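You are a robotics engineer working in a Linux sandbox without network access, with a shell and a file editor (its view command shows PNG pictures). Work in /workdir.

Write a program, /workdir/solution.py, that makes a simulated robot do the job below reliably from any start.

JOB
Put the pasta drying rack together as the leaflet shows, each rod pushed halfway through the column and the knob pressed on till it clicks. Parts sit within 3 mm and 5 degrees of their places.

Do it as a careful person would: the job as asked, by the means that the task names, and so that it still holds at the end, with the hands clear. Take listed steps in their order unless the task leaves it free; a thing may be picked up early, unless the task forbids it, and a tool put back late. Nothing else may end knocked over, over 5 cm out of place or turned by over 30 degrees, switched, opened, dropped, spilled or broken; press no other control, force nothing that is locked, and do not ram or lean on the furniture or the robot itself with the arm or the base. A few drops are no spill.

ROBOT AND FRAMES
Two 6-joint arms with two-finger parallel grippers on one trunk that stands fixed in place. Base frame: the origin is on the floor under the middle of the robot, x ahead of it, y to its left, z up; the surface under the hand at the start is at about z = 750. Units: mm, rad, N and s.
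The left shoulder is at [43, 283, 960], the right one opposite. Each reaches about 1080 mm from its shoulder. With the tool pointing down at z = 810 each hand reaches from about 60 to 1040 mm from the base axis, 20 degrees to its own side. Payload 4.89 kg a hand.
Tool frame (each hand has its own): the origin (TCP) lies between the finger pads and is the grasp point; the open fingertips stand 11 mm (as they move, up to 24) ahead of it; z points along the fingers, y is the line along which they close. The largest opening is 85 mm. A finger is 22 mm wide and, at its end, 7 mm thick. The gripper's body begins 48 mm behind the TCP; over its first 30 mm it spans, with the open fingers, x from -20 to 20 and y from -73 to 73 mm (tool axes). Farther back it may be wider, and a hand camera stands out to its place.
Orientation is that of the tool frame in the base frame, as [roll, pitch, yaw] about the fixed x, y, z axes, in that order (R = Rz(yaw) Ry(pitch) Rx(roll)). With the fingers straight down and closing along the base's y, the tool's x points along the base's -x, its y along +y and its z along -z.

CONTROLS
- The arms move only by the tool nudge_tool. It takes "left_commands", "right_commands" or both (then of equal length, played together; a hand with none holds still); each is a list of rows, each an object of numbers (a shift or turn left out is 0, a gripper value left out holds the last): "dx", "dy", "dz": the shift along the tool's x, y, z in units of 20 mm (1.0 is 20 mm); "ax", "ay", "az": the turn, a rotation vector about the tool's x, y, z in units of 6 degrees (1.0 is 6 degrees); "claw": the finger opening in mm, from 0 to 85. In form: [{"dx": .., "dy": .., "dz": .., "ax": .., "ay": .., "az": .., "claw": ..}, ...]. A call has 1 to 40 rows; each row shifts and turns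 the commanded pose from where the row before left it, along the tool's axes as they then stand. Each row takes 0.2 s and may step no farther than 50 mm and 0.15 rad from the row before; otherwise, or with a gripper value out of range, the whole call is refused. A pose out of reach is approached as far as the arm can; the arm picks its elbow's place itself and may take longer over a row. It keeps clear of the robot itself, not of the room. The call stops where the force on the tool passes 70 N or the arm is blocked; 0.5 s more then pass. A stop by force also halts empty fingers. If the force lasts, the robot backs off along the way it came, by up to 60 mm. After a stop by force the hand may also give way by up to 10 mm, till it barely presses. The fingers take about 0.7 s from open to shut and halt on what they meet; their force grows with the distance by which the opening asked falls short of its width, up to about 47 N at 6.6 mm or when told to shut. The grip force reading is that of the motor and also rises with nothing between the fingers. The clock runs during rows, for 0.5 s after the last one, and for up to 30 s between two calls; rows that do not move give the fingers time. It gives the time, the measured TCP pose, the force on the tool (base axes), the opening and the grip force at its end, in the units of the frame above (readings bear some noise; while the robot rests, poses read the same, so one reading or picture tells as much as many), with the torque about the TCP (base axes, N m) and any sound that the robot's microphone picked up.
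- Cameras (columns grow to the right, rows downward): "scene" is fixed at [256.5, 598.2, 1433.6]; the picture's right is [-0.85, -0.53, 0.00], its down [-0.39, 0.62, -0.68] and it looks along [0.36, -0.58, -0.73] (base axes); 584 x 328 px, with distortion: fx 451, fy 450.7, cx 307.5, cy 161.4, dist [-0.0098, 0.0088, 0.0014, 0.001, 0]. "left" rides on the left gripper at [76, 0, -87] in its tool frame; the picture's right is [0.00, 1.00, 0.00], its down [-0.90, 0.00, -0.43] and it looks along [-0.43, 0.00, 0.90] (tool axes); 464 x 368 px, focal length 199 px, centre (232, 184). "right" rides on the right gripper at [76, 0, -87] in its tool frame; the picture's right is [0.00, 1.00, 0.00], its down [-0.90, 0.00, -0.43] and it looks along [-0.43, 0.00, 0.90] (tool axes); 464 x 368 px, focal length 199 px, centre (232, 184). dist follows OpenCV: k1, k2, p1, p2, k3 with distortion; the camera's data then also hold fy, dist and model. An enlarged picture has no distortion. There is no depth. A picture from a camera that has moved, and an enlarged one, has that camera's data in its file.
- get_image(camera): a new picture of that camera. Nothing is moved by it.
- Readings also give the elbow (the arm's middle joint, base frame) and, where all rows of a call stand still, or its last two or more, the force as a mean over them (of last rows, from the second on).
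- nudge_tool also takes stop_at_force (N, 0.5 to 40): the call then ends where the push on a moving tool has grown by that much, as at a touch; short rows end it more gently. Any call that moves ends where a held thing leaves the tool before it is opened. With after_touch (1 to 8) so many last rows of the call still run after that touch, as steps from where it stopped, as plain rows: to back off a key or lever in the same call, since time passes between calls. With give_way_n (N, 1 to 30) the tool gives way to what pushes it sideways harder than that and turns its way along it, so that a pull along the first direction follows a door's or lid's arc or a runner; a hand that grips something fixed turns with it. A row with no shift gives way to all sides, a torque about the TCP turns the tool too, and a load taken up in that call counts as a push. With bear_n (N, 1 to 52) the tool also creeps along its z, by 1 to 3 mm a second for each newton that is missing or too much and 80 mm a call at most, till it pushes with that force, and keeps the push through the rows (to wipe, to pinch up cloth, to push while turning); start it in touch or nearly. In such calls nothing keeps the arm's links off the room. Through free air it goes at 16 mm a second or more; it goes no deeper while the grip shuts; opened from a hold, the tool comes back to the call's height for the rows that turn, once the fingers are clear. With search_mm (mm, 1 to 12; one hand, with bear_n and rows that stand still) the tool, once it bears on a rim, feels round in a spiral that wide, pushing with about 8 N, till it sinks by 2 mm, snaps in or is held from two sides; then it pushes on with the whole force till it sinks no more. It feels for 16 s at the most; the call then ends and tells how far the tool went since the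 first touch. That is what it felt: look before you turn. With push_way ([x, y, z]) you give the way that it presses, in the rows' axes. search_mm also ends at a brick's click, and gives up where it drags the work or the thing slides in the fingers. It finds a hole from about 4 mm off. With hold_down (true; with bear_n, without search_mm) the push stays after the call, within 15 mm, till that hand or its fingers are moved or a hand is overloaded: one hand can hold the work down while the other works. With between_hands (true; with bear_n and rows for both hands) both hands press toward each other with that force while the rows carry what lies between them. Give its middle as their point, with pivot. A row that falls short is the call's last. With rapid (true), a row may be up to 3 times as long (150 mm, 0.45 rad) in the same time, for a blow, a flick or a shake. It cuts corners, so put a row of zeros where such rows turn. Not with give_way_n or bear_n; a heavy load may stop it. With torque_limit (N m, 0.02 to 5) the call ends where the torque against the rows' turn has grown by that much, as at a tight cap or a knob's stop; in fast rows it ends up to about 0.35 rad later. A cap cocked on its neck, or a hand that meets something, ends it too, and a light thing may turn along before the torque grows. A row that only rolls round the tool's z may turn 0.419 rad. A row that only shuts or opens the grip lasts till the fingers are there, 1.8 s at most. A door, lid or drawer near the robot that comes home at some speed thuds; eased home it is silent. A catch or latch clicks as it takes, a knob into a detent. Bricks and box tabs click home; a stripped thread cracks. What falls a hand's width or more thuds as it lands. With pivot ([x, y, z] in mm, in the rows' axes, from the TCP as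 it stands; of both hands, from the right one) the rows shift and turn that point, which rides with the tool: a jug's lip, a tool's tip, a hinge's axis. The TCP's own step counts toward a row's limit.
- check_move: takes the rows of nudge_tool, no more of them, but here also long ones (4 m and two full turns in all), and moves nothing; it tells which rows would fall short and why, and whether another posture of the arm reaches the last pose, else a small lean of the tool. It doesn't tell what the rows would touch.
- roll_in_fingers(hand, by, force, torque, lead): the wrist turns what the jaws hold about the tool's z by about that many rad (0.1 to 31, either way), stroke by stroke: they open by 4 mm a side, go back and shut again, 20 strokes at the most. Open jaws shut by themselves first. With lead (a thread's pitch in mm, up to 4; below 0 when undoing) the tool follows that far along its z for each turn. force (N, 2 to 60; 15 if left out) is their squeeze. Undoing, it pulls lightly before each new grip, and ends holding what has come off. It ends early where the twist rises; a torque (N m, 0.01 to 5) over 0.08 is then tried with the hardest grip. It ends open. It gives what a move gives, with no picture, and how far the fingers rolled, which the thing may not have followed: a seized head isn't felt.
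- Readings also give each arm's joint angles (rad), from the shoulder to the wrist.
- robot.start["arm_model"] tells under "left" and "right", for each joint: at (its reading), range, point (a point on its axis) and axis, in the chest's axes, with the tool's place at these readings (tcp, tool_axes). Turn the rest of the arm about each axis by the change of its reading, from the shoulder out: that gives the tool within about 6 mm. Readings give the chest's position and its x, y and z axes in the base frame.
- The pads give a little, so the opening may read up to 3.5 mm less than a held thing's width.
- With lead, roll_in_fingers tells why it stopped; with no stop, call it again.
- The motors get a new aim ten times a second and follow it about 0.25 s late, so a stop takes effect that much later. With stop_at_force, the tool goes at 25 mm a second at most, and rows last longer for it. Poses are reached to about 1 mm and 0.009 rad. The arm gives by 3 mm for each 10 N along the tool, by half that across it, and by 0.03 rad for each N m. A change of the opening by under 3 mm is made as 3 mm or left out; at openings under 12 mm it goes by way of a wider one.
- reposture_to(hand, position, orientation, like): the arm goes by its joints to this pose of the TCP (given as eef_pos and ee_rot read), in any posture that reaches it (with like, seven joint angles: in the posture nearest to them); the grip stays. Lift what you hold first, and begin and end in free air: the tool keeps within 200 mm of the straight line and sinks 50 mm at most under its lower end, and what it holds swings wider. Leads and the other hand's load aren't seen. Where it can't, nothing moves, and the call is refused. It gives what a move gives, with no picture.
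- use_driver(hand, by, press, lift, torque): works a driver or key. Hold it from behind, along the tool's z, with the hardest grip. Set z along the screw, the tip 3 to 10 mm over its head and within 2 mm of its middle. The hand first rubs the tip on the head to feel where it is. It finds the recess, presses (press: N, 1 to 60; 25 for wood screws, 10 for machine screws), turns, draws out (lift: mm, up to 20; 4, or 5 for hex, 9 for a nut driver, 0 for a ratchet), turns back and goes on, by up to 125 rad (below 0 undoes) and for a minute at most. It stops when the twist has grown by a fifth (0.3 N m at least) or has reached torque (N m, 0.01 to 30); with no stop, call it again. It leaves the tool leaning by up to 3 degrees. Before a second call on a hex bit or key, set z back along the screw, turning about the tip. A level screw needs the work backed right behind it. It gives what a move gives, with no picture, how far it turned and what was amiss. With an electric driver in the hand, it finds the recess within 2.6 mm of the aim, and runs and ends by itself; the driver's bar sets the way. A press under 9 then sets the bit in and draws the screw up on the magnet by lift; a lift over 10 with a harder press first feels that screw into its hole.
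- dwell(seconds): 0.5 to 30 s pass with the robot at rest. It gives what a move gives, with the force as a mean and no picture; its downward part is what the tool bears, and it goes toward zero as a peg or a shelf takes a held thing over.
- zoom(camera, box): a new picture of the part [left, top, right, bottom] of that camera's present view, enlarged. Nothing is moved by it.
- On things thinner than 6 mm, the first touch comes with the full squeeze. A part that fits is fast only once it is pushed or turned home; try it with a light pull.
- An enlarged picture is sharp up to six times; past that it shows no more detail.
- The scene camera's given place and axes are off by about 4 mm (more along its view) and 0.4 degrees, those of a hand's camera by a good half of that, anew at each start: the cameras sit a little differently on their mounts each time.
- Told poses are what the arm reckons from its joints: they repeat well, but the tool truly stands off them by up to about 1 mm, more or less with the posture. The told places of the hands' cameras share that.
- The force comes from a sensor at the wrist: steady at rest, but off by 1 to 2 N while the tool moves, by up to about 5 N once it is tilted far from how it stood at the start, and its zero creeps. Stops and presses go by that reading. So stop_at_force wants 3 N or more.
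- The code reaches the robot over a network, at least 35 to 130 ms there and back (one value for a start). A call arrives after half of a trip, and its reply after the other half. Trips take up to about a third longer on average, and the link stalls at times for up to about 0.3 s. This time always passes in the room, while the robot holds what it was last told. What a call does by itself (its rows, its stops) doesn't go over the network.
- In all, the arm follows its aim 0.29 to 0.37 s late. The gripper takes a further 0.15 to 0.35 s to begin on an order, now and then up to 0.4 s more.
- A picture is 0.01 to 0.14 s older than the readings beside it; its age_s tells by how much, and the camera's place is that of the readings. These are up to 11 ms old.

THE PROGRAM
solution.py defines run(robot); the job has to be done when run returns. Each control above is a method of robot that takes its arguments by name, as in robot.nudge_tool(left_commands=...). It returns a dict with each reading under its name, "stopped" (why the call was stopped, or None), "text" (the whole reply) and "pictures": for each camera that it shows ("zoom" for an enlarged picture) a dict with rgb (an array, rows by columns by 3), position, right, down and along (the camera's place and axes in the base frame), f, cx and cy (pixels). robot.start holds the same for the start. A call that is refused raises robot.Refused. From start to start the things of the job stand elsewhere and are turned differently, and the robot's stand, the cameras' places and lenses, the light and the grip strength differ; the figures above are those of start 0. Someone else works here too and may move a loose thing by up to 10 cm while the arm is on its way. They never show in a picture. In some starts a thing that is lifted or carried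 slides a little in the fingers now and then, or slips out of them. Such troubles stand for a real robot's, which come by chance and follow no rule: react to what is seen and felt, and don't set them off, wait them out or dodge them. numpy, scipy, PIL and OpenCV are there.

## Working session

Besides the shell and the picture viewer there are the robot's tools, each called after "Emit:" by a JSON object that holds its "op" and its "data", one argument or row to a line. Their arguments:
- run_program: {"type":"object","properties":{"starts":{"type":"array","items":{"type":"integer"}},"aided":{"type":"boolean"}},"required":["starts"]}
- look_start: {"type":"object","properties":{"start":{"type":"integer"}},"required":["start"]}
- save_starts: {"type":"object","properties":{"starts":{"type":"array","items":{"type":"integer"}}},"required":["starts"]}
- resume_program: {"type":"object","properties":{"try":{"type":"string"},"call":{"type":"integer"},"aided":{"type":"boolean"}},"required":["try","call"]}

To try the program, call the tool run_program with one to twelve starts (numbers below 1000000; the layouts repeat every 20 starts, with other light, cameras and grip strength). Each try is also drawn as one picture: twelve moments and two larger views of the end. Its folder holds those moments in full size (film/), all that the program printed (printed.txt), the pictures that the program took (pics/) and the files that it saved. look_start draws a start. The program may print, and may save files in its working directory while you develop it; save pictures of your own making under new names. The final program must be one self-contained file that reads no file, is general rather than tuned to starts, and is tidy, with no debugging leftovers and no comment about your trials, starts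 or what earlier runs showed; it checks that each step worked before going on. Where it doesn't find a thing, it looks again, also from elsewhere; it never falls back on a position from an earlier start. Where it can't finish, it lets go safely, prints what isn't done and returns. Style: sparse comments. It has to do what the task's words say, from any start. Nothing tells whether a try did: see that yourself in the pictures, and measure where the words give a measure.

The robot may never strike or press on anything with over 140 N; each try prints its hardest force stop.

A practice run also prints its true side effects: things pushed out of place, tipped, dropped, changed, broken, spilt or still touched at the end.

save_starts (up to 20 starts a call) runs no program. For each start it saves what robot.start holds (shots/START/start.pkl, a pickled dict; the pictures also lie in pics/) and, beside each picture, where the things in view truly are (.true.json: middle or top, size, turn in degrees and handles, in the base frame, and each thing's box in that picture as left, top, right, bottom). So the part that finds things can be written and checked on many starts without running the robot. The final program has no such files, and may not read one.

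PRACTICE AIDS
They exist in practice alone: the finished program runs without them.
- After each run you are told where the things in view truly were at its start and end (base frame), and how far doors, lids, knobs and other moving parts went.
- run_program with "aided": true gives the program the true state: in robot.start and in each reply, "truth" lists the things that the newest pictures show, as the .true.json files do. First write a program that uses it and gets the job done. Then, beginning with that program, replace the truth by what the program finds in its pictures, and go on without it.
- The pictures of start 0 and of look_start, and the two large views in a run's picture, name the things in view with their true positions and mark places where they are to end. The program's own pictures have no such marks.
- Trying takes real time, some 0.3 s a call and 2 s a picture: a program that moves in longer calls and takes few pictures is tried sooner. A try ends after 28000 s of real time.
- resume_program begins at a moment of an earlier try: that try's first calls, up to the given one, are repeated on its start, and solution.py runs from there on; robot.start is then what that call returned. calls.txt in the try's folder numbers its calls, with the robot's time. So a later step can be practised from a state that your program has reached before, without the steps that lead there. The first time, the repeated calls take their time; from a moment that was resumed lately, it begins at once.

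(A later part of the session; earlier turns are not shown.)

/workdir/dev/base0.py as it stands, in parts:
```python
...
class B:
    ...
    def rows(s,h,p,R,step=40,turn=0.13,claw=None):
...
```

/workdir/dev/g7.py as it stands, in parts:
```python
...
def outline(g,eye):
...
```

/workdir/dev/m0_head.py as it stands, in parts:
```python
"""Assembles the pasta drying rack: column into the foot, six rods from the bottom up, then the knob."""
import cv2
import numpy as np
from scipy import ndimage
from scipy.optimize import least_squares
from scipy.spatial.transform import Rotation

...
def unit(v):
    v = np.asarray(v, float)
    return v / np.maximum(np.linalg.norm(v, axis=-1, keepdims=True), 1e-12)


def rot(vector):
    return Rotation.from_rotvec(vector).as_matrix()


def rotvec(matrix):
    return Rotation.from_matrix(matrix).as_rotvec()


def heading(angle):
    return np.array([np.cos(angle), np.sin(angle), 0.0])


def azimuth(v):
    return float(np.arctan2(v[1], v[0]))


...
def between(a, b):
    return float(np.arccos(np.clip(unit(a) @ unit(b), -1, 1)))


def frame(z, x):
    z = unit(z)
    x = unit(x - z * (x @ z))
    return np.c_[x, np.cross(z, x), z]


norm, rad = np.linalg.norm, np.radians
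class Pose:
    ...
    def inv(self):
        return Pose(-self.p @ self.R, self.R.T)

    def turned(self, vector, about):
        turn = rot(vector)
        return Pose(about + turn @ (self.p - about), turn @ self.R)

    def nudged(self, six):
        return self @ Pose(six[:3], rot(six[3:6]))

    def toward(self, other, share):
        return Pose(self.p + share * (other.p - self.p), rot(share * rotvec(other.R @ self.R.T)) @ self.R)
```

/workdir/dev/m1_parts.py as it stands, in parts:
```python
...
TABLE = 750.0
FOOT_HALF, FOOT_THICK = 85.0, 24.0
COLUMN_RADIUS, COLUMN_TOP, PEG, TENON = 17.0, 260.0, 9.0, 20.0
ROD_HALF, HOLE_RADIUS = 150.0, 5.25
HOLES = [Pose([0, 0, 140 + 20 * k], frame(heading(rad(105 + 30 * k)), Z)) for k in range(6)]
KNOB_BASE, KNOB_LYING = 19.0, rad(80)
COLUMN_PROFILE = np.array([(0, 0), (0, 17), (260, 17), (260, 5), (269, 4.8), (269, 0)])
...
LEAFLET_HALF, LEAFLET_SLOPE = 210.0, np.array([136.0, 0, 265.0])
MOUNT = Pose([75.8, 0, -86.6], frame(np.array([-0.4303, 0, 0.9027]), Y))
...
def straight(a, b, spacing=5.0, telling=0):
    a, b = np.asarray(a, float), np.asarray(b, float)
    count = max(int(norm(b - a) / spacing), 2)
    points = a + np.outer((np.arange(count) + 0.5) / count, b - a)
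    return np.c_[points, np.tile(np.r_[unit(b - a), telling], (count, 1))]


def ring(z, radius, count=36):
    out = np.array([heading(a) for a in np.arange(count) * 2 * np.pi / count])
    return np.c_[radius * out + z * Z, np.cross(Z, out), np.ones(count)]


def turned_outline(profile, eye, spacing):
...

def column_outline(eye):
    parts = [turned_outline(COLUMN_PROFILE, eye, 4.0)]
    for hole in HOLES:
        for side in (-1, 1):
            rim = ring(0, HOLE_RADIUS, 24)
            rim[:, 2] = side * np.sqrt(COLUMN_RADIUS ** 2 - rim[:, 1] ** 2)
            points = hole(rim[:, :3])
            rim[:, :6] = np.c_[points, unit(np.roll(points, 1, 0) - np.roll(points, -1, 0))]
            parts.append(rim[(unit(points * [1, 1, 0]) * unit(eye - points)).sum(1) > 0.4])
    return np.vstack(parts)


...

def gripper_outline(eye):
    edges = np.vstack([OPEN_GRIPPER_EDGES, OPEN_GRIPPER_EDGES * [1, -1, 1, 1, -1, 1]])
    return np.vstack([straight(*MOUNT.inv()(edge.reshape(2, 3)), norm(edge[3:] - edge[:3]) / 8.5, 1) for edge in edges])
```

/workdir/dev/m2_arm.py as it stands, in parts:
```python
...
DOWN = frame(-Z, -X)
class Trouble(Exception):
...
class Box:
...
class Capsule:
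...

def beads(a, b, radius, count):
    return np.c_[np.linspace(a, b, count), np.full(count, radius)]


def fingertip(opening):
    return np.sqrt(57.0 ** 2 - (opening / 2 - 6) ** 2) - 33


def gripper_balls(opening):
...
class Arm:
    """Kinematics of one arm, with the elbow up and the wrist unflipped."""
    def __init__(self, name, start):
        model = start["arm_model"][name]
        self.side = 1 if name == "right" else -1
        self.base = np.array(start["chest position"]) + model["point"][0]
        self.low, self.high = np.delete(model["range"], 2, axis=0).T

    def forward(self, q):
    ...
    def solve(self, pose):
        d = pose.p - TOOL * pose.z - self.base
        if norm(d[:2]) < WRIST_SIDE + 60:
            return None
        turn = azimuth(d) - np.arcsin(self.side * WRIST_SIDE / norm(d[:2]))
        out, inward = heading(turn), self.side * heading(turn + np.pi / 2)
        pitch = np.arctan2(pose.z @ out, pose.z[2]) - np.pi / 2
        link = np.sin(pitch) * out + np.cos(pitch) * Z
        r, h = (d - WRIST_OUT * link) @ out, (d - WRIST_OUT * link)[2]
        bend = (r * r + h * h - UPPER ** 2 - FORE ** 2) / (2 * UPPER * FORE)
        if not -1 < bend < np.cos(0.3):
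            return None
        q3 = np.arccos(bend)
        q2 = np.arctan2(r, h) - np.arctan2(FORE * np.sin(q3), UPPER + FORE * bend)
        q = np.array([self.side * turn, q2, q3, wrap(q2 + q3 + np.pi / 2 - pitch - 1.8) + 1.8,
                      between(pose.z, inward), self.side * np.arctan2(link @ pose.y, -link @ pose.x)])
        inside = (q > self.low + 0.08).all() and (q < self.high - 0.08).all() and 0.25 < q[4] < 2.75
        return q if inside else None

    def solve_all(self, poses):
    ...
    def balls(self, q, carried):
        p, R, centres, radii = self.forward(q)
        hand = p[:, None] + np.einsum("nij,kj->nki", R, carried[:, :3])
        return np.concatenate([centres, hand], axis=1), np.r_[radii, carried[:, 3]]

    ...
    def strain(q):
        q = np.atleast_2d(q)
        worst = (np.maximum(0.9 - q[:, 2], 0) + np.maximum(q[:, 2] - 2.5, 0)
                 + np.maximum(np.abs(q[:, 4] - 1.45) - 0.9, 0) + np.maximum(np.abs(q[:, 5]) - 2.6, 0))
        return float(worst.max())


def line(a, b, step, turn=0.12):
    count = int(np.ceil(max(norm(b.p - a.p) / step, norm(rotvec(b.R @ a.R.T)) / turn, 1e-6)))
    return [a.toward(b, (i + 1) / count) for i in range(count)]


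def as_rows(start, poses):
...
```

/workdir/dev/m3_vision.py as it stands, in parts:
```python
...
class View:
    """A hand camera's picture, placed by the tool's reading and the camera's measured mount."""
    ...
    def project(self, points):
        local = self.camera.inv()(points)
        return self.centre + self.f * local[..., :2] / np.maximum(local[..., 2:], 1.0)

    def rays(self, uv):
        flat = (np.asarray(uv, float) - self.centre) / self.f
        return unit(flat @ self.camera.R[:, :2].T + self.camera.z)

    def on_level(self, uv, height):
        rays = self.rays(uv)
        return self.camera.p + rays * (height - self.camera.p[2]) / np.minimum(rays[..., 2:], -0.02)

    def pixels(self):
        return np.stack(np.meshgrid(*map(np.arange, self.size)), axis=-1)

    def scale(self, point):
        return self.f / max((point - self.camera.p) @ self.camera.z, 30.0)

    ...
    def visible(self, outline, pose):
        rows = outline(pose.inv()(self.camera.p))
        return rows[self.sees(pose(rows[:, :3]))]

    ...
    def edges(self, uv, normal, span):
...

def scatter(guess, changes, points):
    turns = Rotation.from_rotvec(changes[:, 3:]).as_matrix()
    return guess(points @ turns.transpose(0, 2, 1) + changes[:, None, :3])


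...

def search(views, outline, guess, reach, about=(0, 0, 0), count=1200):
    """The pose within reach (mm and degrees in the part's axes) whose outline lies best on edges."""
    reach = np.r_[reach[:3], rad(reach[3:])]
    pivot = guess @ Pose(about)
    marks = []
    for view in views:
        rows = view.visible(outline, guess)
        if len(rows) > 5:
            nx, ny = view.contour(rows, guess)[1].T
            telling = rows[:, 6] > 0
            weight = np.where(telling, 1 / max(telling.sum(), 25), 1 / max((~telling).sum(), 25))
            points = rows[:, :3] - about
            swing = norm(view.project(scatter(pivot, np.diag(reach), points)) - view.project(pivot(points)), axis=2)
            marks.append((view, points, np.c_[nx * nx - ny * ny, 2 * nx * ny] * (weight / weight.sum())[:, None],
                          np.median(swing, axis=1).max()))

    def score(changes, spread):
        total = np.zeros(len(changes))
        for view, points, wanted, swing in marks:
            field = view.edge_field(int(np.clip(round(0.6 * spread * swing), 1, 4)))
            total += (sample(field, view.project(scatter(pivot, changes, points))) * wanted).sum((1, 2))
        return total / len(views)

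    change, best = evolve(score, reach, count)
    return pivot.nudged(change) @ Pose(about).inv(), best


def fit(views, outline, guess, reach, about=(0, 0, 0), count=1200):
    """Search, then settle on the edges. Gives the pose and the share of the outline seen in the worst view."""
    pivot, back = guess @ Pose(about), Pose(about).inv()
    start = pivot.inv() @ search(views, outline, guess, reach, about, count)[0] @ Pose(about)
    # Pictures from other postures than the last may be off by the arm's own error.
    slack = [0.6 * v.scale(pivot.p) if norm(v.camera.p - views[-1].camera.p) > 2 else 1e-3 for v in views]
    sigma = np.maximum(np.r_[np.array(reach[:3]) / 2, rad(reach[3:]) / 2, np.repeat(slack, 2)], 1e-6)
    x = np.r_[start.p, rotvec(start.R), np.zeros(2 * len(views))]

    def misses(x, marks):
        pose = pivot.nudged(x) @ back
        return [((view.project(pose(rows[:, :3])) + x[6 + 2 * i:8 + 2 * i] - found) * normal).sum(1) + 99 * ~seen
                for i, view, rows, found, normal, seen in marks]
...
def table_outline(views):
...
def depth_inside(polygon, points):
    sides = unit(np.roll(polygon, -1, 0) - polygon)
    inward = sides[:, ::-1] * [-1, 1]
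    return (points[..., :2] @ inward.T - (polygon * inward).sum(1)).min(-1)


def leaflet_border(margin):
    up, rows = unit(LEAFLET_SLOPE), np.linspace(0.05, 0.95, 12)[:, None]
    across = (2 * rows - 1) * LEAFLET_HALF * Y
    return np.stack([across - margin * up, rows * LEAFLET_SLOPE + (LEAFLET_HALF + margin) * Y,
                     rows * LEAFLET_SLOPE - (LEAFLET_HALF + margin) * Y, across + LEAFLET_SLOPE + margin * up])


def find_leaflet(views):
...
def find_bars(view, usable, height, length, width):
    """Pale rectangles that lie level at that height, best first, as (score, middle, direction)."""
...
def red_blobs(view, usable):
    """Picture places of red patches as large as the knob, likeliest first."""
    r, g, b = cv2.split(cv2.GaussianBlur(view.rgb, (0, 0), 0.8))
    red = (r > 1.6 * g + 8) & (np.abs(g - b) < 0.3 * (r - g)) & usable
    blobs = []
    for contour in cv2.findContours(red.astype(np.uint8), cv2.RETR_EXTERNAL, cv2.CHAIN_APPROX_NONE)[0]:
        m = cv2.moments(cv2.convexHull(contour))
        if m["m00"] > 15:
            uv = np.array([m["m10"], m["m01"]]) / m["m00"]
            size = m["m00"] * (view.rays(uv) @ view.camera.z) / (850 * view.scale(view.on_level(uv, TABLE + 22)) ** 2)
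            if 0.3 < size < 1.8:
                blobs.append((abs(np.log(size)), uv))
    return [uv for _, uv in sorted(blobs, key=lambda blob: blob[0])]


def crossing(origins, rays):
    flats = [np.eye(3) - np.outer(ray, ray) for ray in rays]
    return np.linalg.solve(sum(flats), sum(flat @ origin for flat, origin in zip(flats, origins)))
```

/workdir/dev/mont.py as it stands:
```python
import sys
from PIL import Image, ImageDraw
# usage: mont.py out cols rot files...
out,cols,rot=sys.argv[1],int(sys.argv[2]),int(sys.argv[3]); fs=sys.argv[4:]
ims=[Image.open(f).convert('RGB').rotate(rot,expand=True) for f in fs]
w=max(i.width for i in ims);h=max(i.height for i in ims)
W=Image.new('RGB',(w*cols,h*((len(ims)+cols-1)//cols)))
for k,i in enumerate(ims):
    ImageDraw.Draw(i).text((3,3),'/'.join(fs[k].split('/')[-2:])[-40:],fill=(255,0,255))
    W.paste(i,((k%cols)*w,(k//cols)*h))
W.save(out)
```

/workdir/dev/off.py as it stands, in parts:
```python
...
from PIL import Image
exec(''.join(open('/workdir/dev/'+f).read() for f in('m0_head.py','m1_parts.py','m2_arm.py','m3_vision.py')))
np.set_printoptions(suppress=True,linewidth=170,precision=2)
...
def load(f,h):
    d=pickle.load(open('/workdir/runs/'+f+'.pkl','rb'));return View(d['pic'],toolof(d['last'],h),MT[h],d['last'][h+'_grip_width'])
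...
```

View /workdir/pics/m.png

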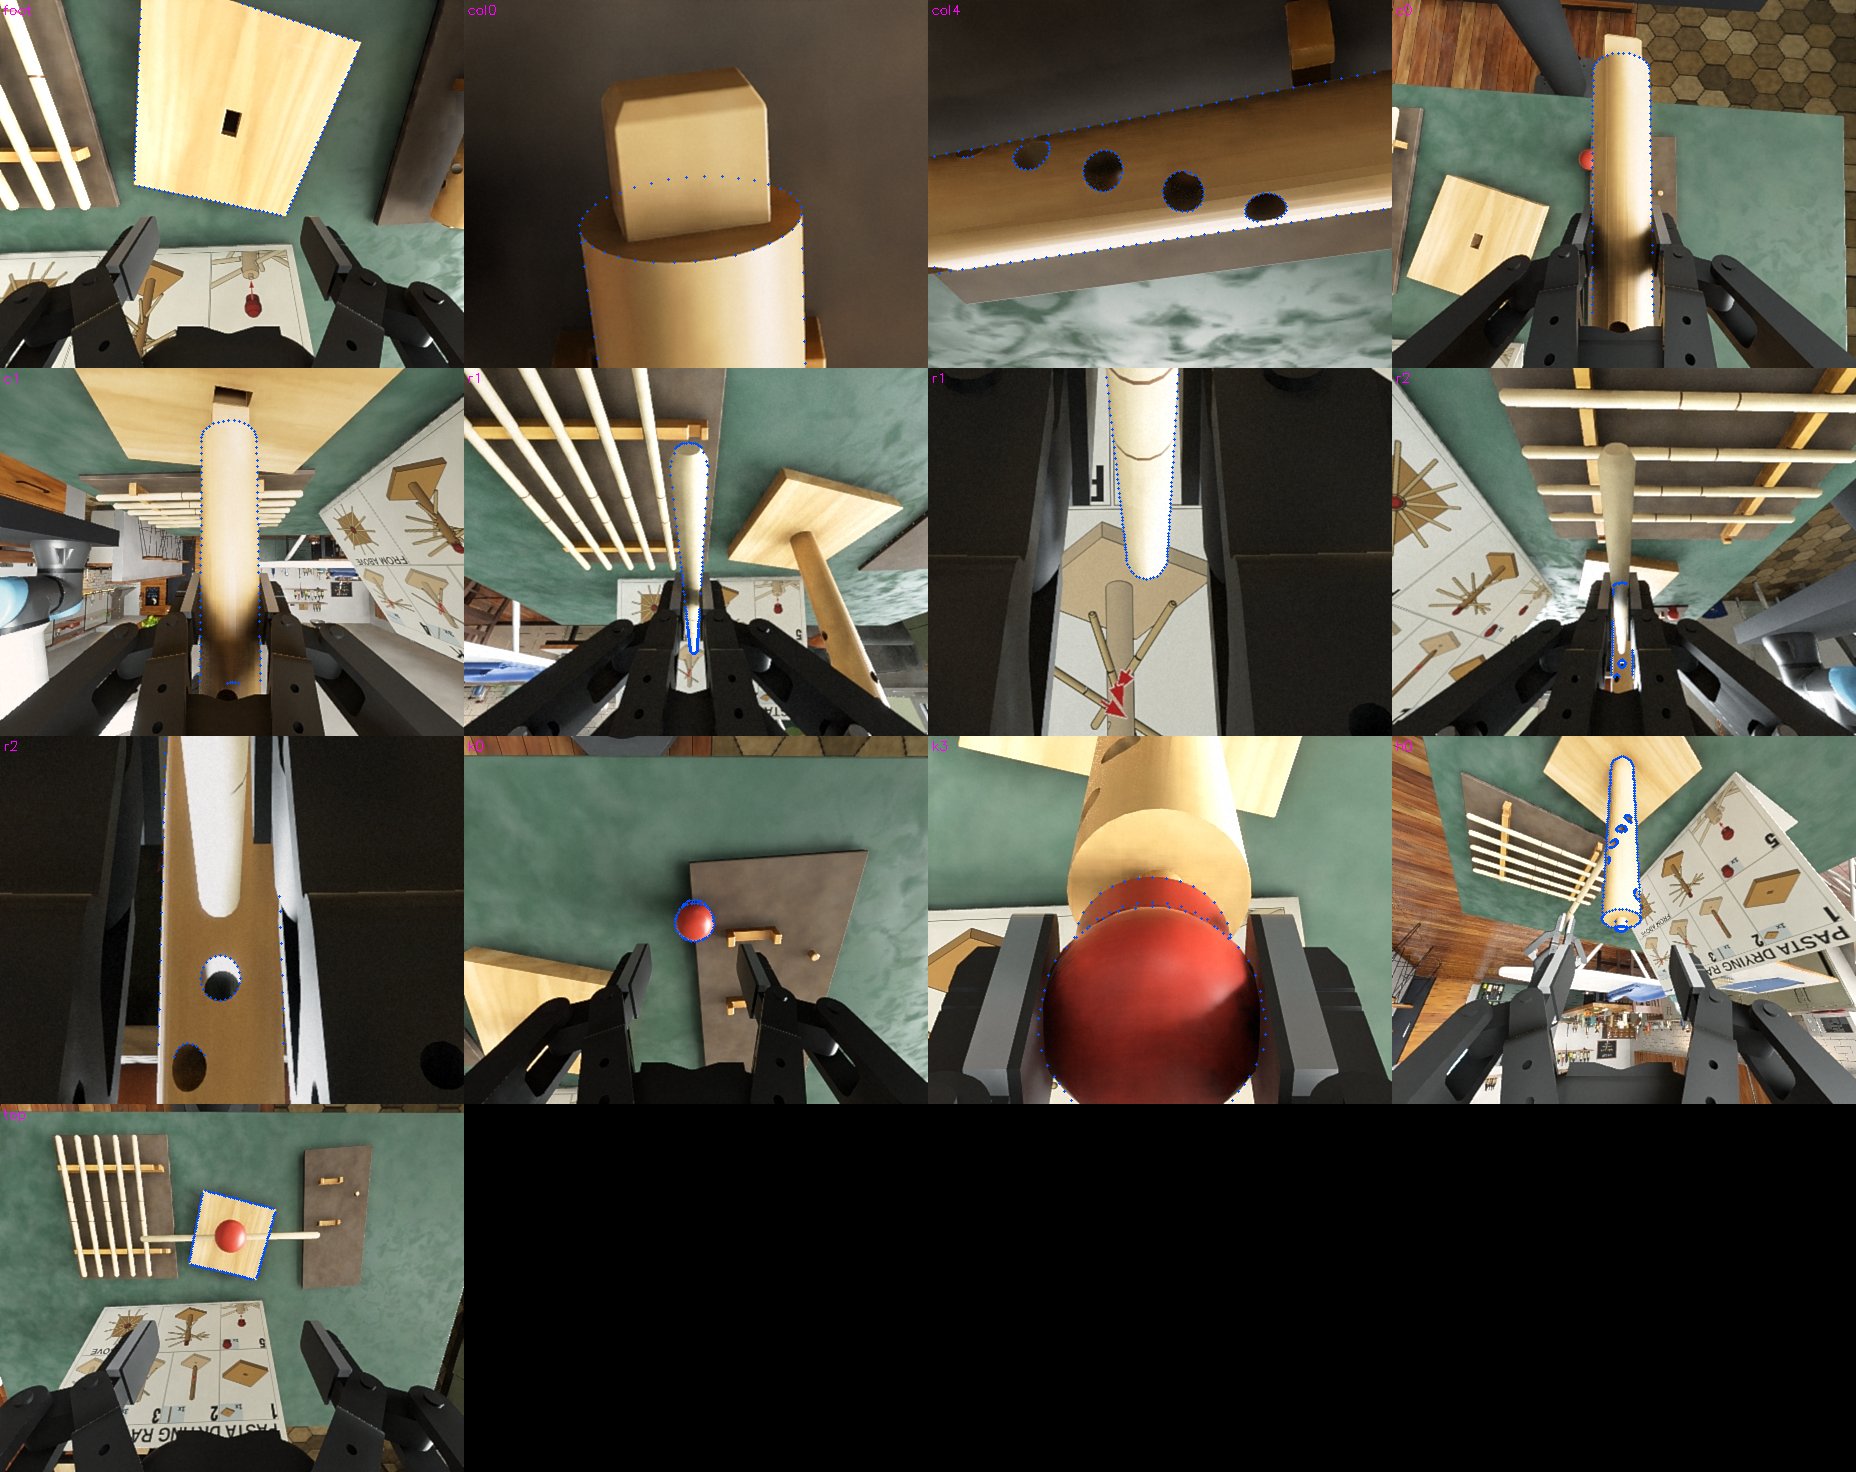

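```bash
cd /workdir; nproc; free -g; cat runs/007_start0/calls.txt | head -50; python3 -c "
import pickle;d=pickle.load(open('shots/0/start.pkl','rb'));print({k:(v if k not in('pictures','text') else 0) for k,v in d.items()});print({k:v for k,v in d['pictures']['left'].items() if k!='rgb'})"; cat shots/7/pics/000_scene.true.json | head -60
```

```text
2
               total        used        free      shared  buff/cache   available
Mem:               3           0           3           0           0           3
Swap:              0           0           0
1 2.2 s nudge_tool
2 3.9 s nudge_tool
3 6.1 s nudge_tool
4 8.1 s nudge_tool
5 10.9 s nudge_tool
6 11.0 s get_image
7 17.7 s nudge_tool
8 19.5 s nudge_tool
9 19.6 s get_image
10 23.7 s nudge_tool
11 23.8 s get_image
12 25.9 s nudge_tool
13 26.0 s get_image
14 28.1 s nudge_tool
15 28.3 s get_image
16 30.3 s nudge_tool
17 30.5 s get_image
18 34.0 s nudge_tool
19 34.1 s get_image
20 35.6 s nudge_tool
21 35.7 s get_image
22 41.8 s nudge_tool
23 47.4 s nudge_tool
24 49.5 s nudge_tool
25 49.7 s get_image
26 51.8 s nudge_tool
27 53.7 s nudge_tool
28 55.9 s nudge_tool
29 56.0 s get_image
30 56.2 s zoom
31 57.7 s nudge_tool
32 64.9 s nudge_tool
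33 65.0 s get_image
34 65.2 s zoom
35 66.3 s nudge_tool
36 66.5 s zoom
37 66.7 s get_image
38 67.8 s dwell
39 71.7 s nudge_tool
40 73.5 s nudge_tool
41 73.6 s get_image
42 75.9 s nudge_tool
43 77.9 s nudge_tool
44 78.0 s get_image
45 79.9 s nudge_tool
46 81.2 s nudge_tool
47 81.3 s get_image
48 84.0 s nudge_tool
49 85.4 s nudge_tool
50 85.5 s get_image
{'stopped': None, 'text': 0, 'time': 0.0, 'left_eef_pos': [649.0, 212.2, 1045.5], 'left_ee_rot': [3.141, 0.0, -3.14], 'left_ft_force': [-0.1, 0.0, 0.1], 'left_moment': [-0.01, -0.01, 0.0], 'left_grip_width': 85.1, 'left_gripper_force': 0.1, 'left_joint angles': [0.124, 0.3, 0.0, 1.471, 1.773, 1.571, 0.124], 'left_elbow': [183.9, 397.9, 1366.2], 'right_eef_pos': [621.7, -336.9, 1024.9], 'right_ee_rot': [3.138, 0.0, -3.14], 'right_ft_force': [0.0, 0.0, 0.0], 'right_moment': [0.0, 0.0, 0.0], 'right_grip_width': 85.1, 'right_gripper_force': 0.0, 'right_joint angles': [-0.093, 0.18, 0.0, 1.679, 1.859, 1.567, -0.094], 'right_elbow': [135.8, -420.0, 1377.9], 'chest position': [0.0, -0.2, 959.9], 'chest axes': [[1.0, 0.0004, 0.0], [-0.0004, 1.0, 0.0], [0.0, 0.0, 1.0]], 'pictures': 0, 'arm_model': {'left': {'at': [0.12339, 0.30107, 0.00017, 1.47114, 1.77256, 1.57062, 0.12392], 'range': [[-2.96706, 2.96706], [-1.65806, 1.95477], [0.0, 0.0], [0.03491, 2.86234], [-1.15192, 4.76475], [-2.96706, 2.96706], [-3.05433, 3.05433]], 'point': [[60.0, 420.0, 0.0], [43.0, 283.1, 0.0], [43.0, 283.1, 0.0], [184.2, 397.6, 405.9], [565.4, 350.3, 327.5], [549.7, 224.3, 327.5], [649.0, 211.9, 227.5]], 'axis': [[0.0, 0.0, -1.0], [0.123, 0.9924, 0.0], [0.0, 0.0, 0.0], [0.123, 0.9924, 0.0], [-0.123, -0.9924, 0.0], [0.9924, -0.123, 0.0004], [-0.0004, 0.0002, 1.0]], 'slides': [False, False, False, False, False, False, False], 'tcp': [649.1, 211.9, 85.5], 'tool_axes':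 [[-1.0, -0.0005, -0.0004], [-0.0005, 1.0, -0.0002], [0.0004, -0.0002, -1.0]]}, 'right': {'at': [-0.09338, 0.17907, 0.0, 1.67953, 1.85895, 1.56783, -0.0946], 'range': [[-2.96706, 2.96706], [-1.65806, 1.95477], [0.0, 0.0], [0.03491, 2.86234], [-1.15192, 4.76475], [-2.96706, 2.96706], [-3.05433, 3.05433]], 'point': [[60.0, -420.0, 0.0], [72.9, -282.6, 0.0], [72.9, -282.6, 0.0], [136.0, -420.1, 418.2], [510.2, -455.1, 306.9], [522.1, -328.7, 306.9], [621.7, -337.7, 207.0]], 'axis': [[0.0, 0.0, 1.0], [0.0932, 0.9957, 0.0], [0.0, 0.0, 0.0], [0.0932, 0.9957, 0.0], [-0.0932, -0.9957, 0.0], [-0.9957, 0.0932, -0.0002], [0.0005, 0.0029, -1.0]], 'slides': [False, False, False, False, False, False, False], 'tcp': [621.8, -337.3, 64.9], 'tool_axes': [[-1.0, -0.0013, -0.0005], [-0.0013, 1.0, 0.0029], [0.0005, 0.0029, -1.0]]}}}
{'position': array([ 574. ,  211.7, 1131.9]), 'right': array([-2.e-04,  1.e+00, -9.e-04]), 'down': array([9.027e-01, 6.000e-04, 4.303e-01]), 'along': array([ 4.303e-01, -7.000e-04, -9.027e-01]), 'f': 199.2, 'cx': 232.0, 'cy': 184.0, 'age_s': 0.024}
{"time_s": 0.0, "things": [{"name": "pasta rack foot", "centre": [630.0, 119.0, 762.0], "size": [170.0, 170.0, 24.0], "yaw": -40.0, "tilt": 0, "foot_top_z": [750.0, 774.0], "box": [250, 127, 333, 186]}, {"name": "rack column", "centre": [664.0, 397.0, 783.0], "size": [34.0, 34.0, 289.0], "yaw": -92.0, "tilt": 90, "foot_top_z": [763.0, 803.0], "box": [253, 88, 335, 104]}, {"name": "drying rod", "centre": [711.0, -89.0, 775.0], "size": [300.0, 10.0, 10.0], "yaw": -7.0, "tilt": 9, "foot_top_z": [769.0, 781.0], "box": [273, 200, 398, 206]}, {"name": "drying rod", "centre": [706.0, -128.0, 775.0], "size": [300.0, 10.0, 10.0], "yaw": -7.0, "tilt": 9, "foot_top_z": [769.0, 781.0], "box": [273, 212, 401, 219]}, {"name": "drying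 rod", "centre": [701.0, -168.0, 775.0], "size": [300.0, 10.0, 10.0], "yaw": -7.0, "tilt": 9, "foot_top_z": [769.0, 781.0], "box": [272, 225, 406, 233]}, {"name": "drying rod", "centre": [696.0, -208.0, 775.0], "size": [300.0, 10.0, 10.0], "yaw": -7.0, "tilt": 9, "foot_top_z": [769.0, 781.0], "box": [270, 241, 410, 248]}, {"name": "drying rod", "centre": [690.0, -247.0, 775.0], "size": [300.0, 10.0, 10.0], "yaw": -7.0, "tilt": 9, "foot_top_z": [769.0, 781.0], "box": [269, 256, 414, 264]}, {"name": "drying rod", "centre": [685.0, -287.0, 775.0], "size": [300.0, 10.0, 10.0], "yaw": -7.0, "tilt": 9, "foot_top_z": [769.0, 781.0], "box": [268, 273, 418, 282]}, {"name": "rack knob", "centre": [553.0, 280.0, 766.0], "size": [32.0, 32.0, 33.0], "yaw": -175.0, "tilt": 180, "foot_top_z": [750.0, 783.0]}, {"name": "column board", "centre": [665.0, 414.0, 762.0], "size": [150.0, 320.0, 25.0], "yaw": -92.0, "tilt": 0, "foot_top_z": [750.0, 775.0], "box": [252, 86, 342, 115]}, {"name": "rod board", "centre": [698.0, -189.0, 763.0], "size": [250.0, 320.0, 26.0], "yaw": -97.0, "tilt": 0, "foot_top_z": [750.0, 775.0], "box": [263, 198, 424, 297]}, {"name": "pasta rack leaflet", "centre": [1028.0, 199.0, 883.0], "size": [420.0, 193.0, 265.0], "yaw": -85.0, "tilt": 0, "foot_top_z": [750.0, 1015.0], "box": [364, 18, 503, 179]}]}
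```

```bash
cd /workdir; python3 dev/mont.py pics/m.png 4 0 $(for i in $(seq 0 19); do echo shots/$i/pics/000_scene.png; done)
```

```text
(no output)
```

View /workdir/pics/m.png

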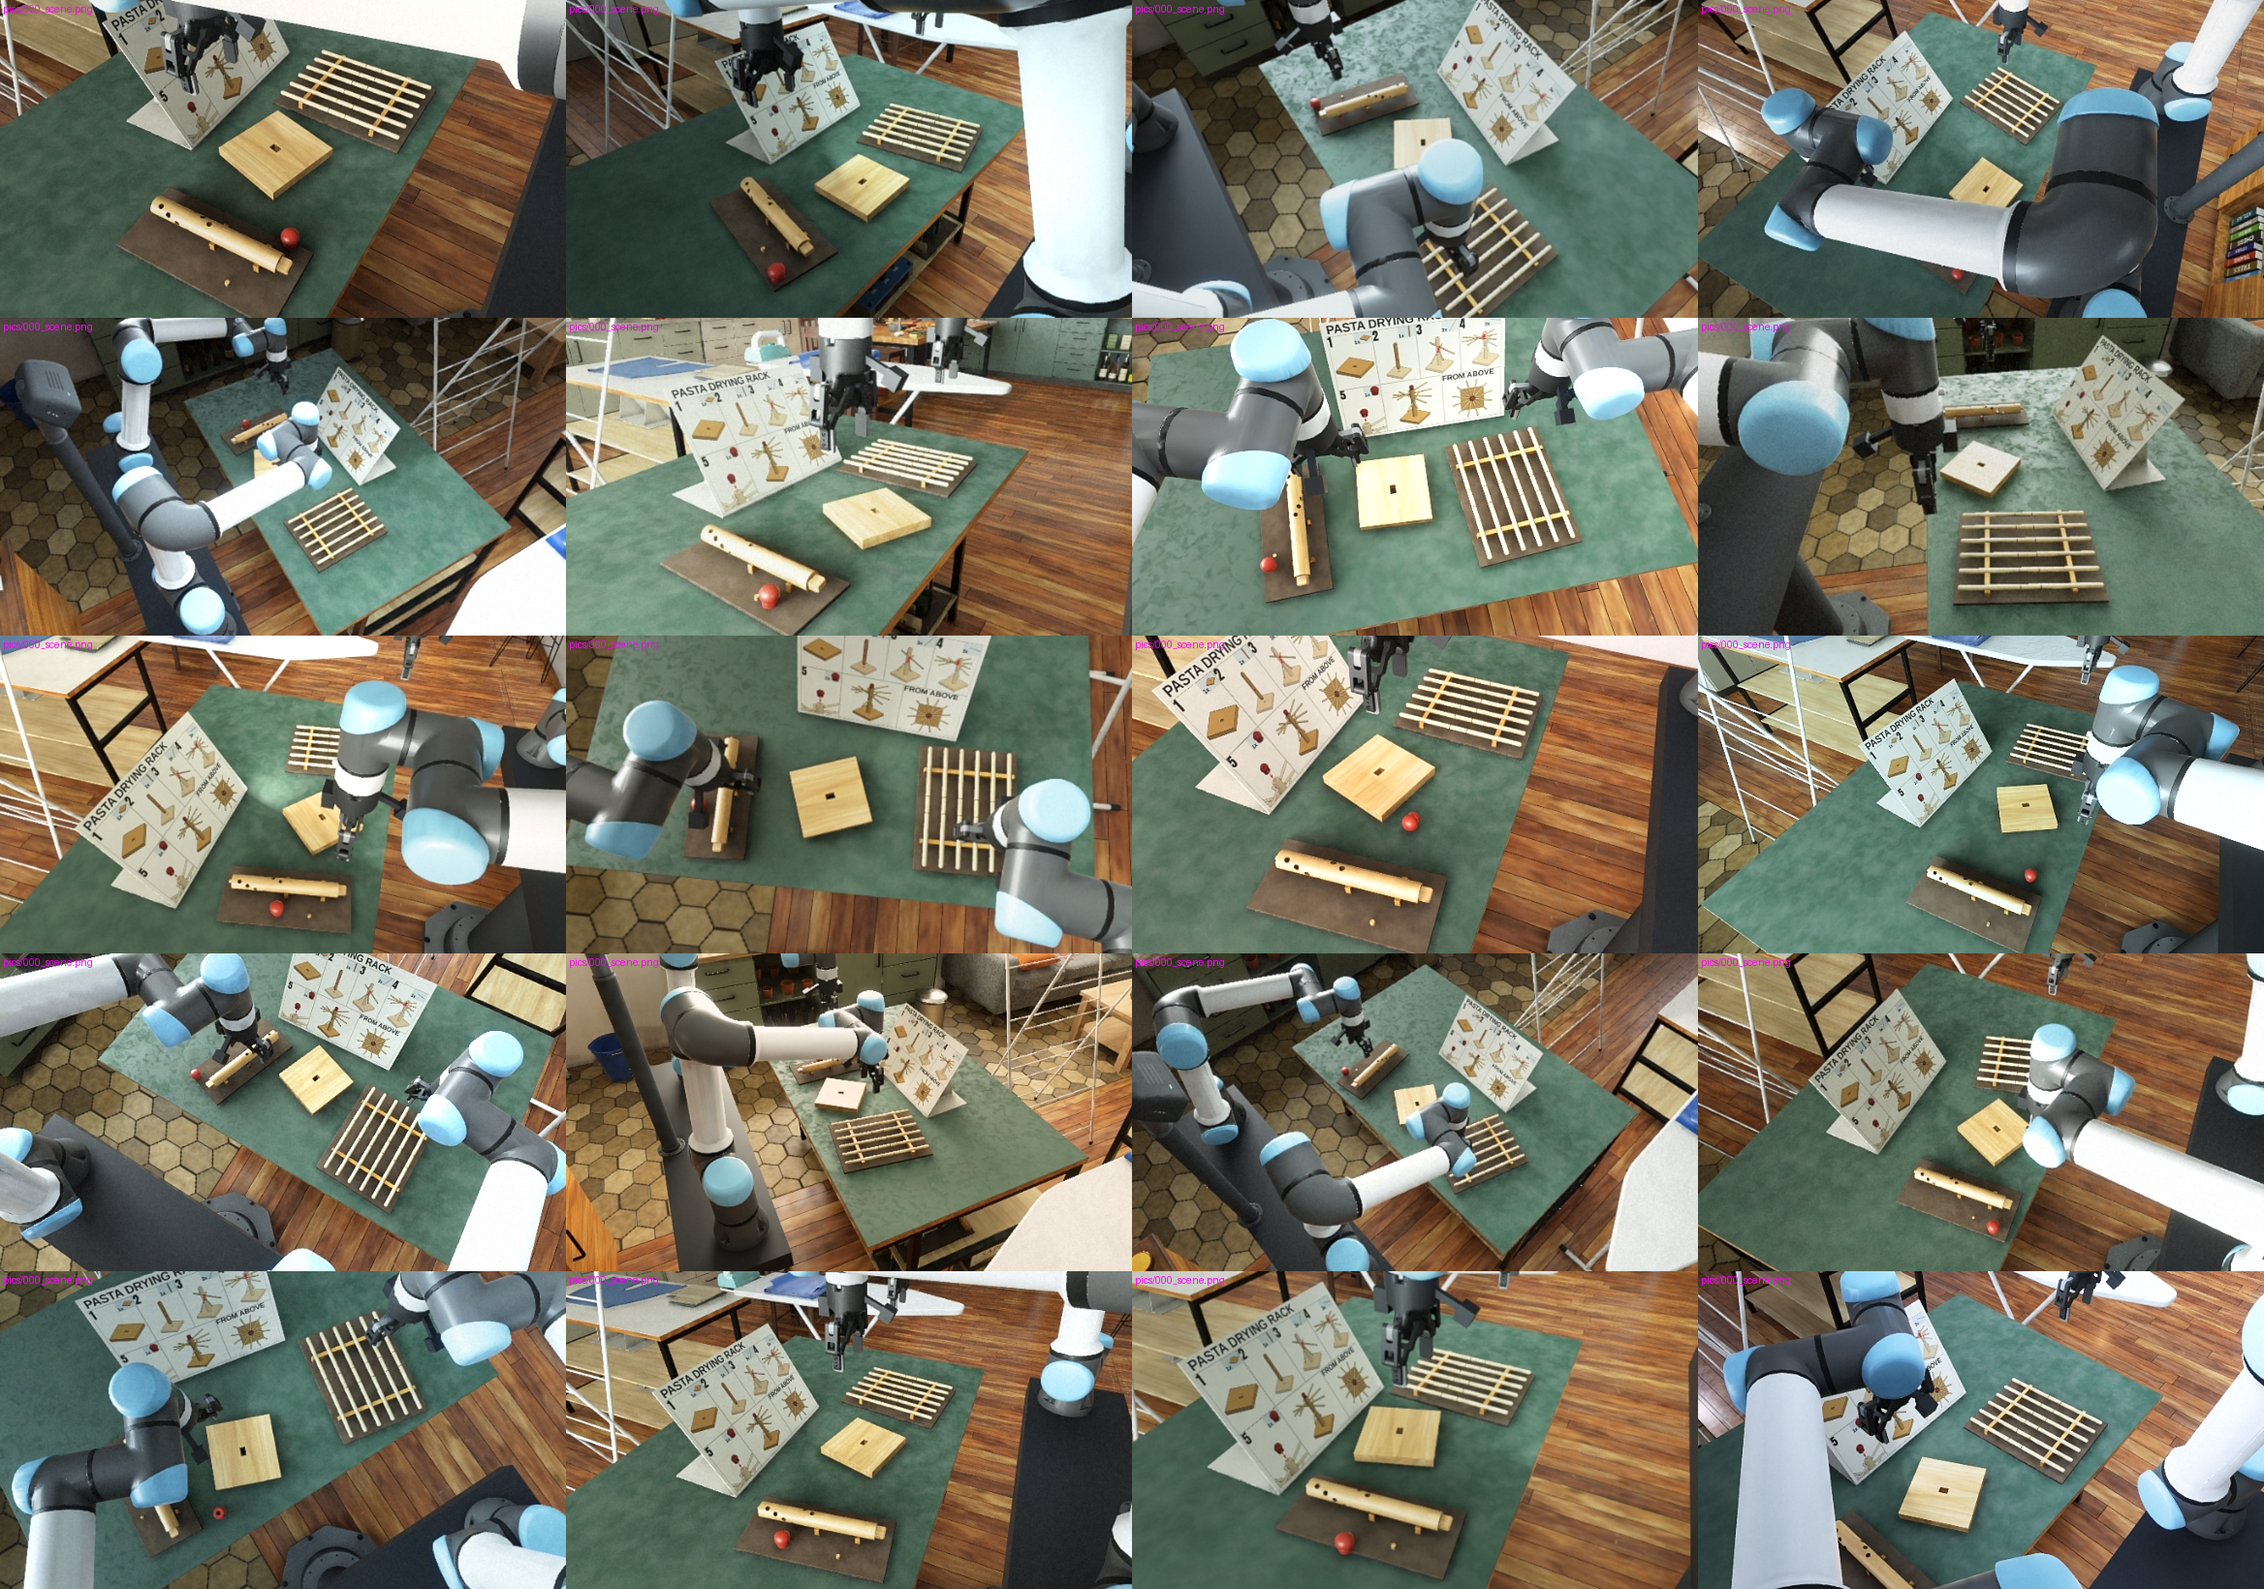

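```bash
cd /workdir/dev; python3 - <<'EOF'
import re
s=open('m0_head.py').read()
s=s.replace("from scipy.optimize import least_squares\n","from scipy.spatial.distance import cdist\n")
s=s.replace('''def azimuth(v):''','''def slanted(slant, bearing):
    return np.cos(slant) * Z + np.sin(slant) * heading(bearing)


def circle(count):
    return np.arange(count) * 2 * np.pi / count


def azimuth(v):''')
s=s.replace('''    def turned(self, vector, about):''','''    def back(self, distance):
        return self + -distance * self.z

    def apart(self, other, lever=100.0):
        return norm(self.p - other.p) + lever * norm(rotvec(self.R @ other.R.T))

    def turned(self, vector, about):''')
open('m0_head.py','w').write(s)

s=open('m1_parts.py').read()
s=s.replace("for a in np.arange(count) * 2 * np.pi / count])","for a in circle(count)])")
s=s.replace('''def column_outline(eye):
    parts = [turned_outline(COLUMN_PROFILE, eye, 4.0)]
''','''def shaft_outline(eye):
    return turned_outline(COLUMN_PROFILE, eye, 4.0)


def column_outline(eye):
    parts = [shaft_outline(eye)]
''')
s=s.replace('''def gripper_outline(eye):''','''def mortise_outline(eye):
    corners = np.array([(1, 1, 0), (-1, 1, 0), (-1, -1, 0), (1, -1, 0)]) * MORTISE_HALF
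    return np.vstack([straight(a, b, 1.5, 1) for a, b in zip(corners, np.roll(corners, 1, 0))])


def gripper_outline(eye):''')
s=s.replace("FOOT_HALF, FOOT_THICK = 85.0, 24.0","FOOT_HALF, FOOT_THICK, MORTISE_HALF = 85.0, 24.0, (11.0, 7.0, 0)")
open('m1_parts.py','w').write(s)

s=open('m3_vision.py').read()
s=s.replace('''def search(views, outline, guess, reach, about=(0, 0, 0), count=1200):
    """The pose within reach (mm and degrees in the part's axes) whose outline lies best on edges."""
    reach = np.r_[reach[:3], rad(reach[3:])]
    pivot = guess @ Pose(about)
    marks = []''','''def search(views, outline, guess, reach, pivot=None, count=2000):
    """The pose within reach (mm and degrees, in the pivot's axes) whose outline lies best on edges."""
    reach, pivot = np.r_[reach[:3], rad(reach[3:])], pivot or guess
    back, marks = pivot.inv() @ guess, []''')
s=s.replace("points = rows[:, :3] - about","points = back(rows[:, :3])")
s=s.replace("return pivot.nudged(change) @ Pose(about).inv(), best","return pivot.nudged(change) @ back, best")
s=s.replace("def fit(views, outline, guess, reach, about=(0, 0, 0), count=1200):","def fit(views, outline, guess, reach, pivot=None, count=2000):")
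s=s.replace('''    pivot, back = guess @ Pose(about), Pose(about).inv()
    start = pivot.inv() @ search(views, outline, guess, reach, about, count)[0] @ Pose(about)
''','''    pivot = pivot or guess
    back = pivot.inv() @ guess
    start = pivot.inv() @ search(views, outline, guess, reach, pivot, count)[0] @ back.inv()
''')
s=s.replace('''def scatter(guess''','''class GripperView(View):
    def sees(self, points):
        return np.ones(points.shape[:-1], bool)


def scatter(guess''')
open('m3_vision.py','w').write(s)

s=open('m2_arm.py').read()
s=s.replace('''def beads(a, b''','''class Balls:
    def __init__(self, centres, radii):
        self.centres, self.radii = centres.reshape(-1, 3), np.broadcast_to(radii, centres.shape[:-1]).ravel()

    def distance(self, points):
        return (cdist(points.reshape(-1, 3), self.centres) - self.radii).min(1).reshape(points.shape[:-1])


def beads(a, b''')
open('m2_arm.py','w').write(s)
EOF
cat > m4_hand.py <<'EOF'


# ---------------------------------------------------------------- hands

class Part:
    """A kind of part: its outline, its width in the fingers, its bulk as balls and how it looks from above."""

    def __init__(self, name, outline, width, balls, bar=None):
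        self.name, self.outline, self.width, self.balls, self.bar = name, outline, width, balls, bar

    def at(self, pose):
        return Balls(pose(self.balls[:, :3]), self.balls[:, 3])


ROD_REST, COLUMN_REST = TABLE + 25, TABLE + 33
FOOT = Part("foot", foot_outline, 170, None, (TABLE + FOOT_THICK, 170, 170))
COLUMN = Part("column", column_outline, 34, beads(-3 * Z, 252 * Z, 17, 24), (COLUMN_REST, 275, 34))
ROD = Part("rod", rod_outline, 10, beads(-145 * Z, 145 * Z, 5, 42), (ROD_REST, 300, 10))
KNOB = Part("knob", knob_outline, 32, beads(-3 * Z, 0 * Z, 16, 2))
CLUTTER = Box(Pose([800, 0, TABLE]), [600, 900, 50])
MARGIN = 18.0


class Hand:
    def __init__(self, cell, name):
        self.cell, self.name, self.arm = cell, name, Arm(name, cell.reading)
        self.aim = self.haven = self.pose
        self.plain, self.mount = cell.reading["pictures"][name], MOUNT
        self.other = self.part = self.held = self.source = None

    def read(self, key):
        return np.array(self.cell.reading[f"{self.name}_{key}"], float)

    @property
    def pose(self):
        return Pose(self.read("eef_pos"), Rotation.from_euler("xyz", self.read("ee_rot")).as_matrix())

    @property
    def opening(self):
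        return float(np.clip(self.read("grip_width"), 0, 85))

    def shape(self, part=None, held=None):
        part, held = part or self.part, held or self.held
        if part is None:
            return gripper_balls(self.opening)
        return np.vstack([gripper_balls(part.width), np.c_[held(part.balls[:, :3]), part.balls[:, 3]]])

    def bulk(self, poses=None, shape=None):
        path = np.delete(self.read("joint angles"), 2) if poses is None else self.arm.solve_all(poses)
        return Balls(*self.arm.balls(path, self.shape() if shape is None else shape))

    def obstacles(self, skip=()):
        things = {**self.cell.things, "arm": self.other.bulk()}
        return [thing for name, thing in things.items() if not name.startswith(tuple(skip))]

    def gaps(self, path, shape, things):
        """For each thing, and for the arm itself, the free room at each posture."""
        centres, radii = self.arm.balls(path, shape)
        gaps = [(thing.distance(centres) - 1.15 * radii).min(1) for thing in things]
        front = np.flatnonzero(shape[:, 2] > -140) - len(shape)
        own = norm(centres[:, front, None] - centres[:, None, :14], axis=-1) - radii[front, None] - radii[:14]
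        return np.array(gaps + [own.min((1, 2))])

    def cost(self, poses, shape, things):
        path = self.arm.solve_all(poses)
        if path is None:
            return np.inf
        gaps = self.gaps(path, shape, things).min(1)
        return np.inf if gaps.min() < 0 else 2 * self.arm.strain(path) + np.exp(-gaps / 12).sum()

    def detour(self, pose):
        q = self.arm.solve(pose)
        return np.inf if q is None else 0.1 * norm(q - np.delete(self.read("joint angles"), 2))

    def route(self, goal):
        ends = [self.arm.solve(self.aim), self.arm.solve(goal)]
        if ends[0] is None:
            ends[0] = np.delete(self.read("joint angles"), 2)
        if ends[1] is None:
            raise Trouble(f"the {self.name} arm cannot reach there")
        shape, things, random = self.shape(), self.obstacles() + [CLUTTER], self.cell.random
        t = np.linspace(0, 1, 41)[:, None]
        blend = np.hstack([(1 - t) ** 3, 3 * t * (1 - t) ** 2, 3 * t * t * (1 - t), t ** 3])
        for boldness in np.minimum(np.arange(500) / 50, 1):
            vias = []
            for q in ends:
                via = self.arm.poses(q + random.normal(0, 0.3 * boldness, 6) * [0.5, 0.4, 0.5, 1, 1, 1])[0]
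                lifted = self.arm.solve(via + random.uniform(0, 300) * np.sqrt(boldness) * Z)
                vias.append(q if lifted is None else q + (lifted - q) * random.uniform(1, 1 + boldness))
            path = blend @ np.array([ends[0], *vias, ends[1]])
            gaps = self.gaps(path, shape, things)
            gone = np.r_[0, np.cumsum(norm(np.diff(self.arm.forward(path)[0], axis=0), axis=1))]
            needed = np.minimum(gaps[:, :1] + 0.2 * gone, gaps[:, -1:] + 0.2 * (gone[-1] - gone)) - 2
            if (gaps > np.minimum(needed, MARGIN)).all() and self.arm.allows(path[1:]):
                return path
        raise Trouble(f"no free way for the {self.name} arm")

    def send(self, rows, **options):
        self.cell.reading = self.cell.robot.nudge_tool(**{f"{self.name}_commands": rows}, **options)
        self.cell.sounds += str(self.cell.reading.get("heard") or "")
        return not self.cell.reading["stopped"]

    def play(self, poses, **options):
        poses = poses + poses[-1:] * 2
        for first in range(0, len(poses), 40):
            batch = poses[first:first + 40]
            if not self.send(as_rows(self.aim, batch), **options):
                passed = [pose for a, b in zip([self.aim] + batch, batch) for pose in [a] + line(a, b, 0.5, 0.005)]
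                self.aim = min(passed, key=self.pose.apart)
                self.check_grip()
                return False
            self.aim = batch[-1]
        self.check_grip()
        return True

    def slide(self, goal, step=12.0, feel=None):
        """Straight move. With feel it ends at that force and tells whether it got through."""
        if feel:
            return self.play(line(self.aim, goal, min(step, 5.0), 0.04), stop_at_force=feel)
        if not self.play(line(self.aim, goal, step, 0.06)):
            raise Trouble(f"the {self.name} arm was stopped")
        return True

    def travel(self, goal):
        poses = self.arm.poses(self.route(goal))
        effort = [max(norm(b.p - a.p) / 36, norm(rotvec(b.R @ a.R.T)) / 0.12) for a, b in zip(poses, poses[1:])]
        effort = np.r_[0, np.cumsum(effort)] * (1.4 if self.part else 1)
        count = int(effort[-1]) + 4
        pace = np.cumsum(np.minimum(np.minimum(np.arange(count) + 1, count - np.arange(count)), 4))
        marks = np.interp(pace[:-1] / pace[-1] * effort[-1], effort, np.arange(len(poses)))
        steps = [poses[int(m)].toward(poses[min(int(m) + 1, len(poses) - 1)], m % 1) for m in marks]
        arrived = self.play(steps + [goal])
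        if self.pose.apart(self.aim) > 3:
            self.aim = self.pose
        self.haven = self.aim
        if not arrived or self.pose.apart(goal) > 25:
            raise Trouble(f"the {self.name} arm did not get through")

    def bring(self, point, target):
        """Shifts until that point of the tool reads as at the target, since the arm follows its aim only coarsely."""
        for _ in range(3):
            miss = target - self.pose(point)
            if norm(miss) < 0.7:
                return
            self.slide(self.aim + 0.8 * miss)

    def claw(self, opening):
        if opening:
            self.part = None
        if abs(opening - self.opening) > 3:
            self.send([{"claw": opening}, {}, {}])

    def check_grip(self):
        if self.part and not -4.5 < self.opening - self.part.width < 3:
            name, self.part = self.part.name, None
            self.cell.places[name] = self.pose.p
            raise Trouble(f"the {name} is not in the fingers")

    def park(self):
        self.travel(Pose([480, -430 * self.arm.side, 1080], DOWN))

    def picture(self):
        self.plain = self.cell.robot.get_image(camera=self.name)["pictures"][self.name]
        return self.plain

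    def view(self, picture):
        return View(picture, self.pose, self.mount, self.opening)

    def look(self):
        return self.view(self.picture())

    def zoom(self, points, margin):
        view, points = self.view(self.plain), np.atleast_2d(points)
        uv = np.clip(view.project(points), 0, view.size)
        extent = np.ptp(uv, axis=0) + 2 * margin * view.scale(points.mean(0))
        half = view.size * np.clip((extent / view.size).max(), 1 / 6, 1) / 2
        middle = np.clip((uv.min(0) + uv.max(0)) / 2, half, view.size - half)
        box = [int(round(edge)) for edge in np.r_[middle - half, middle + half]]
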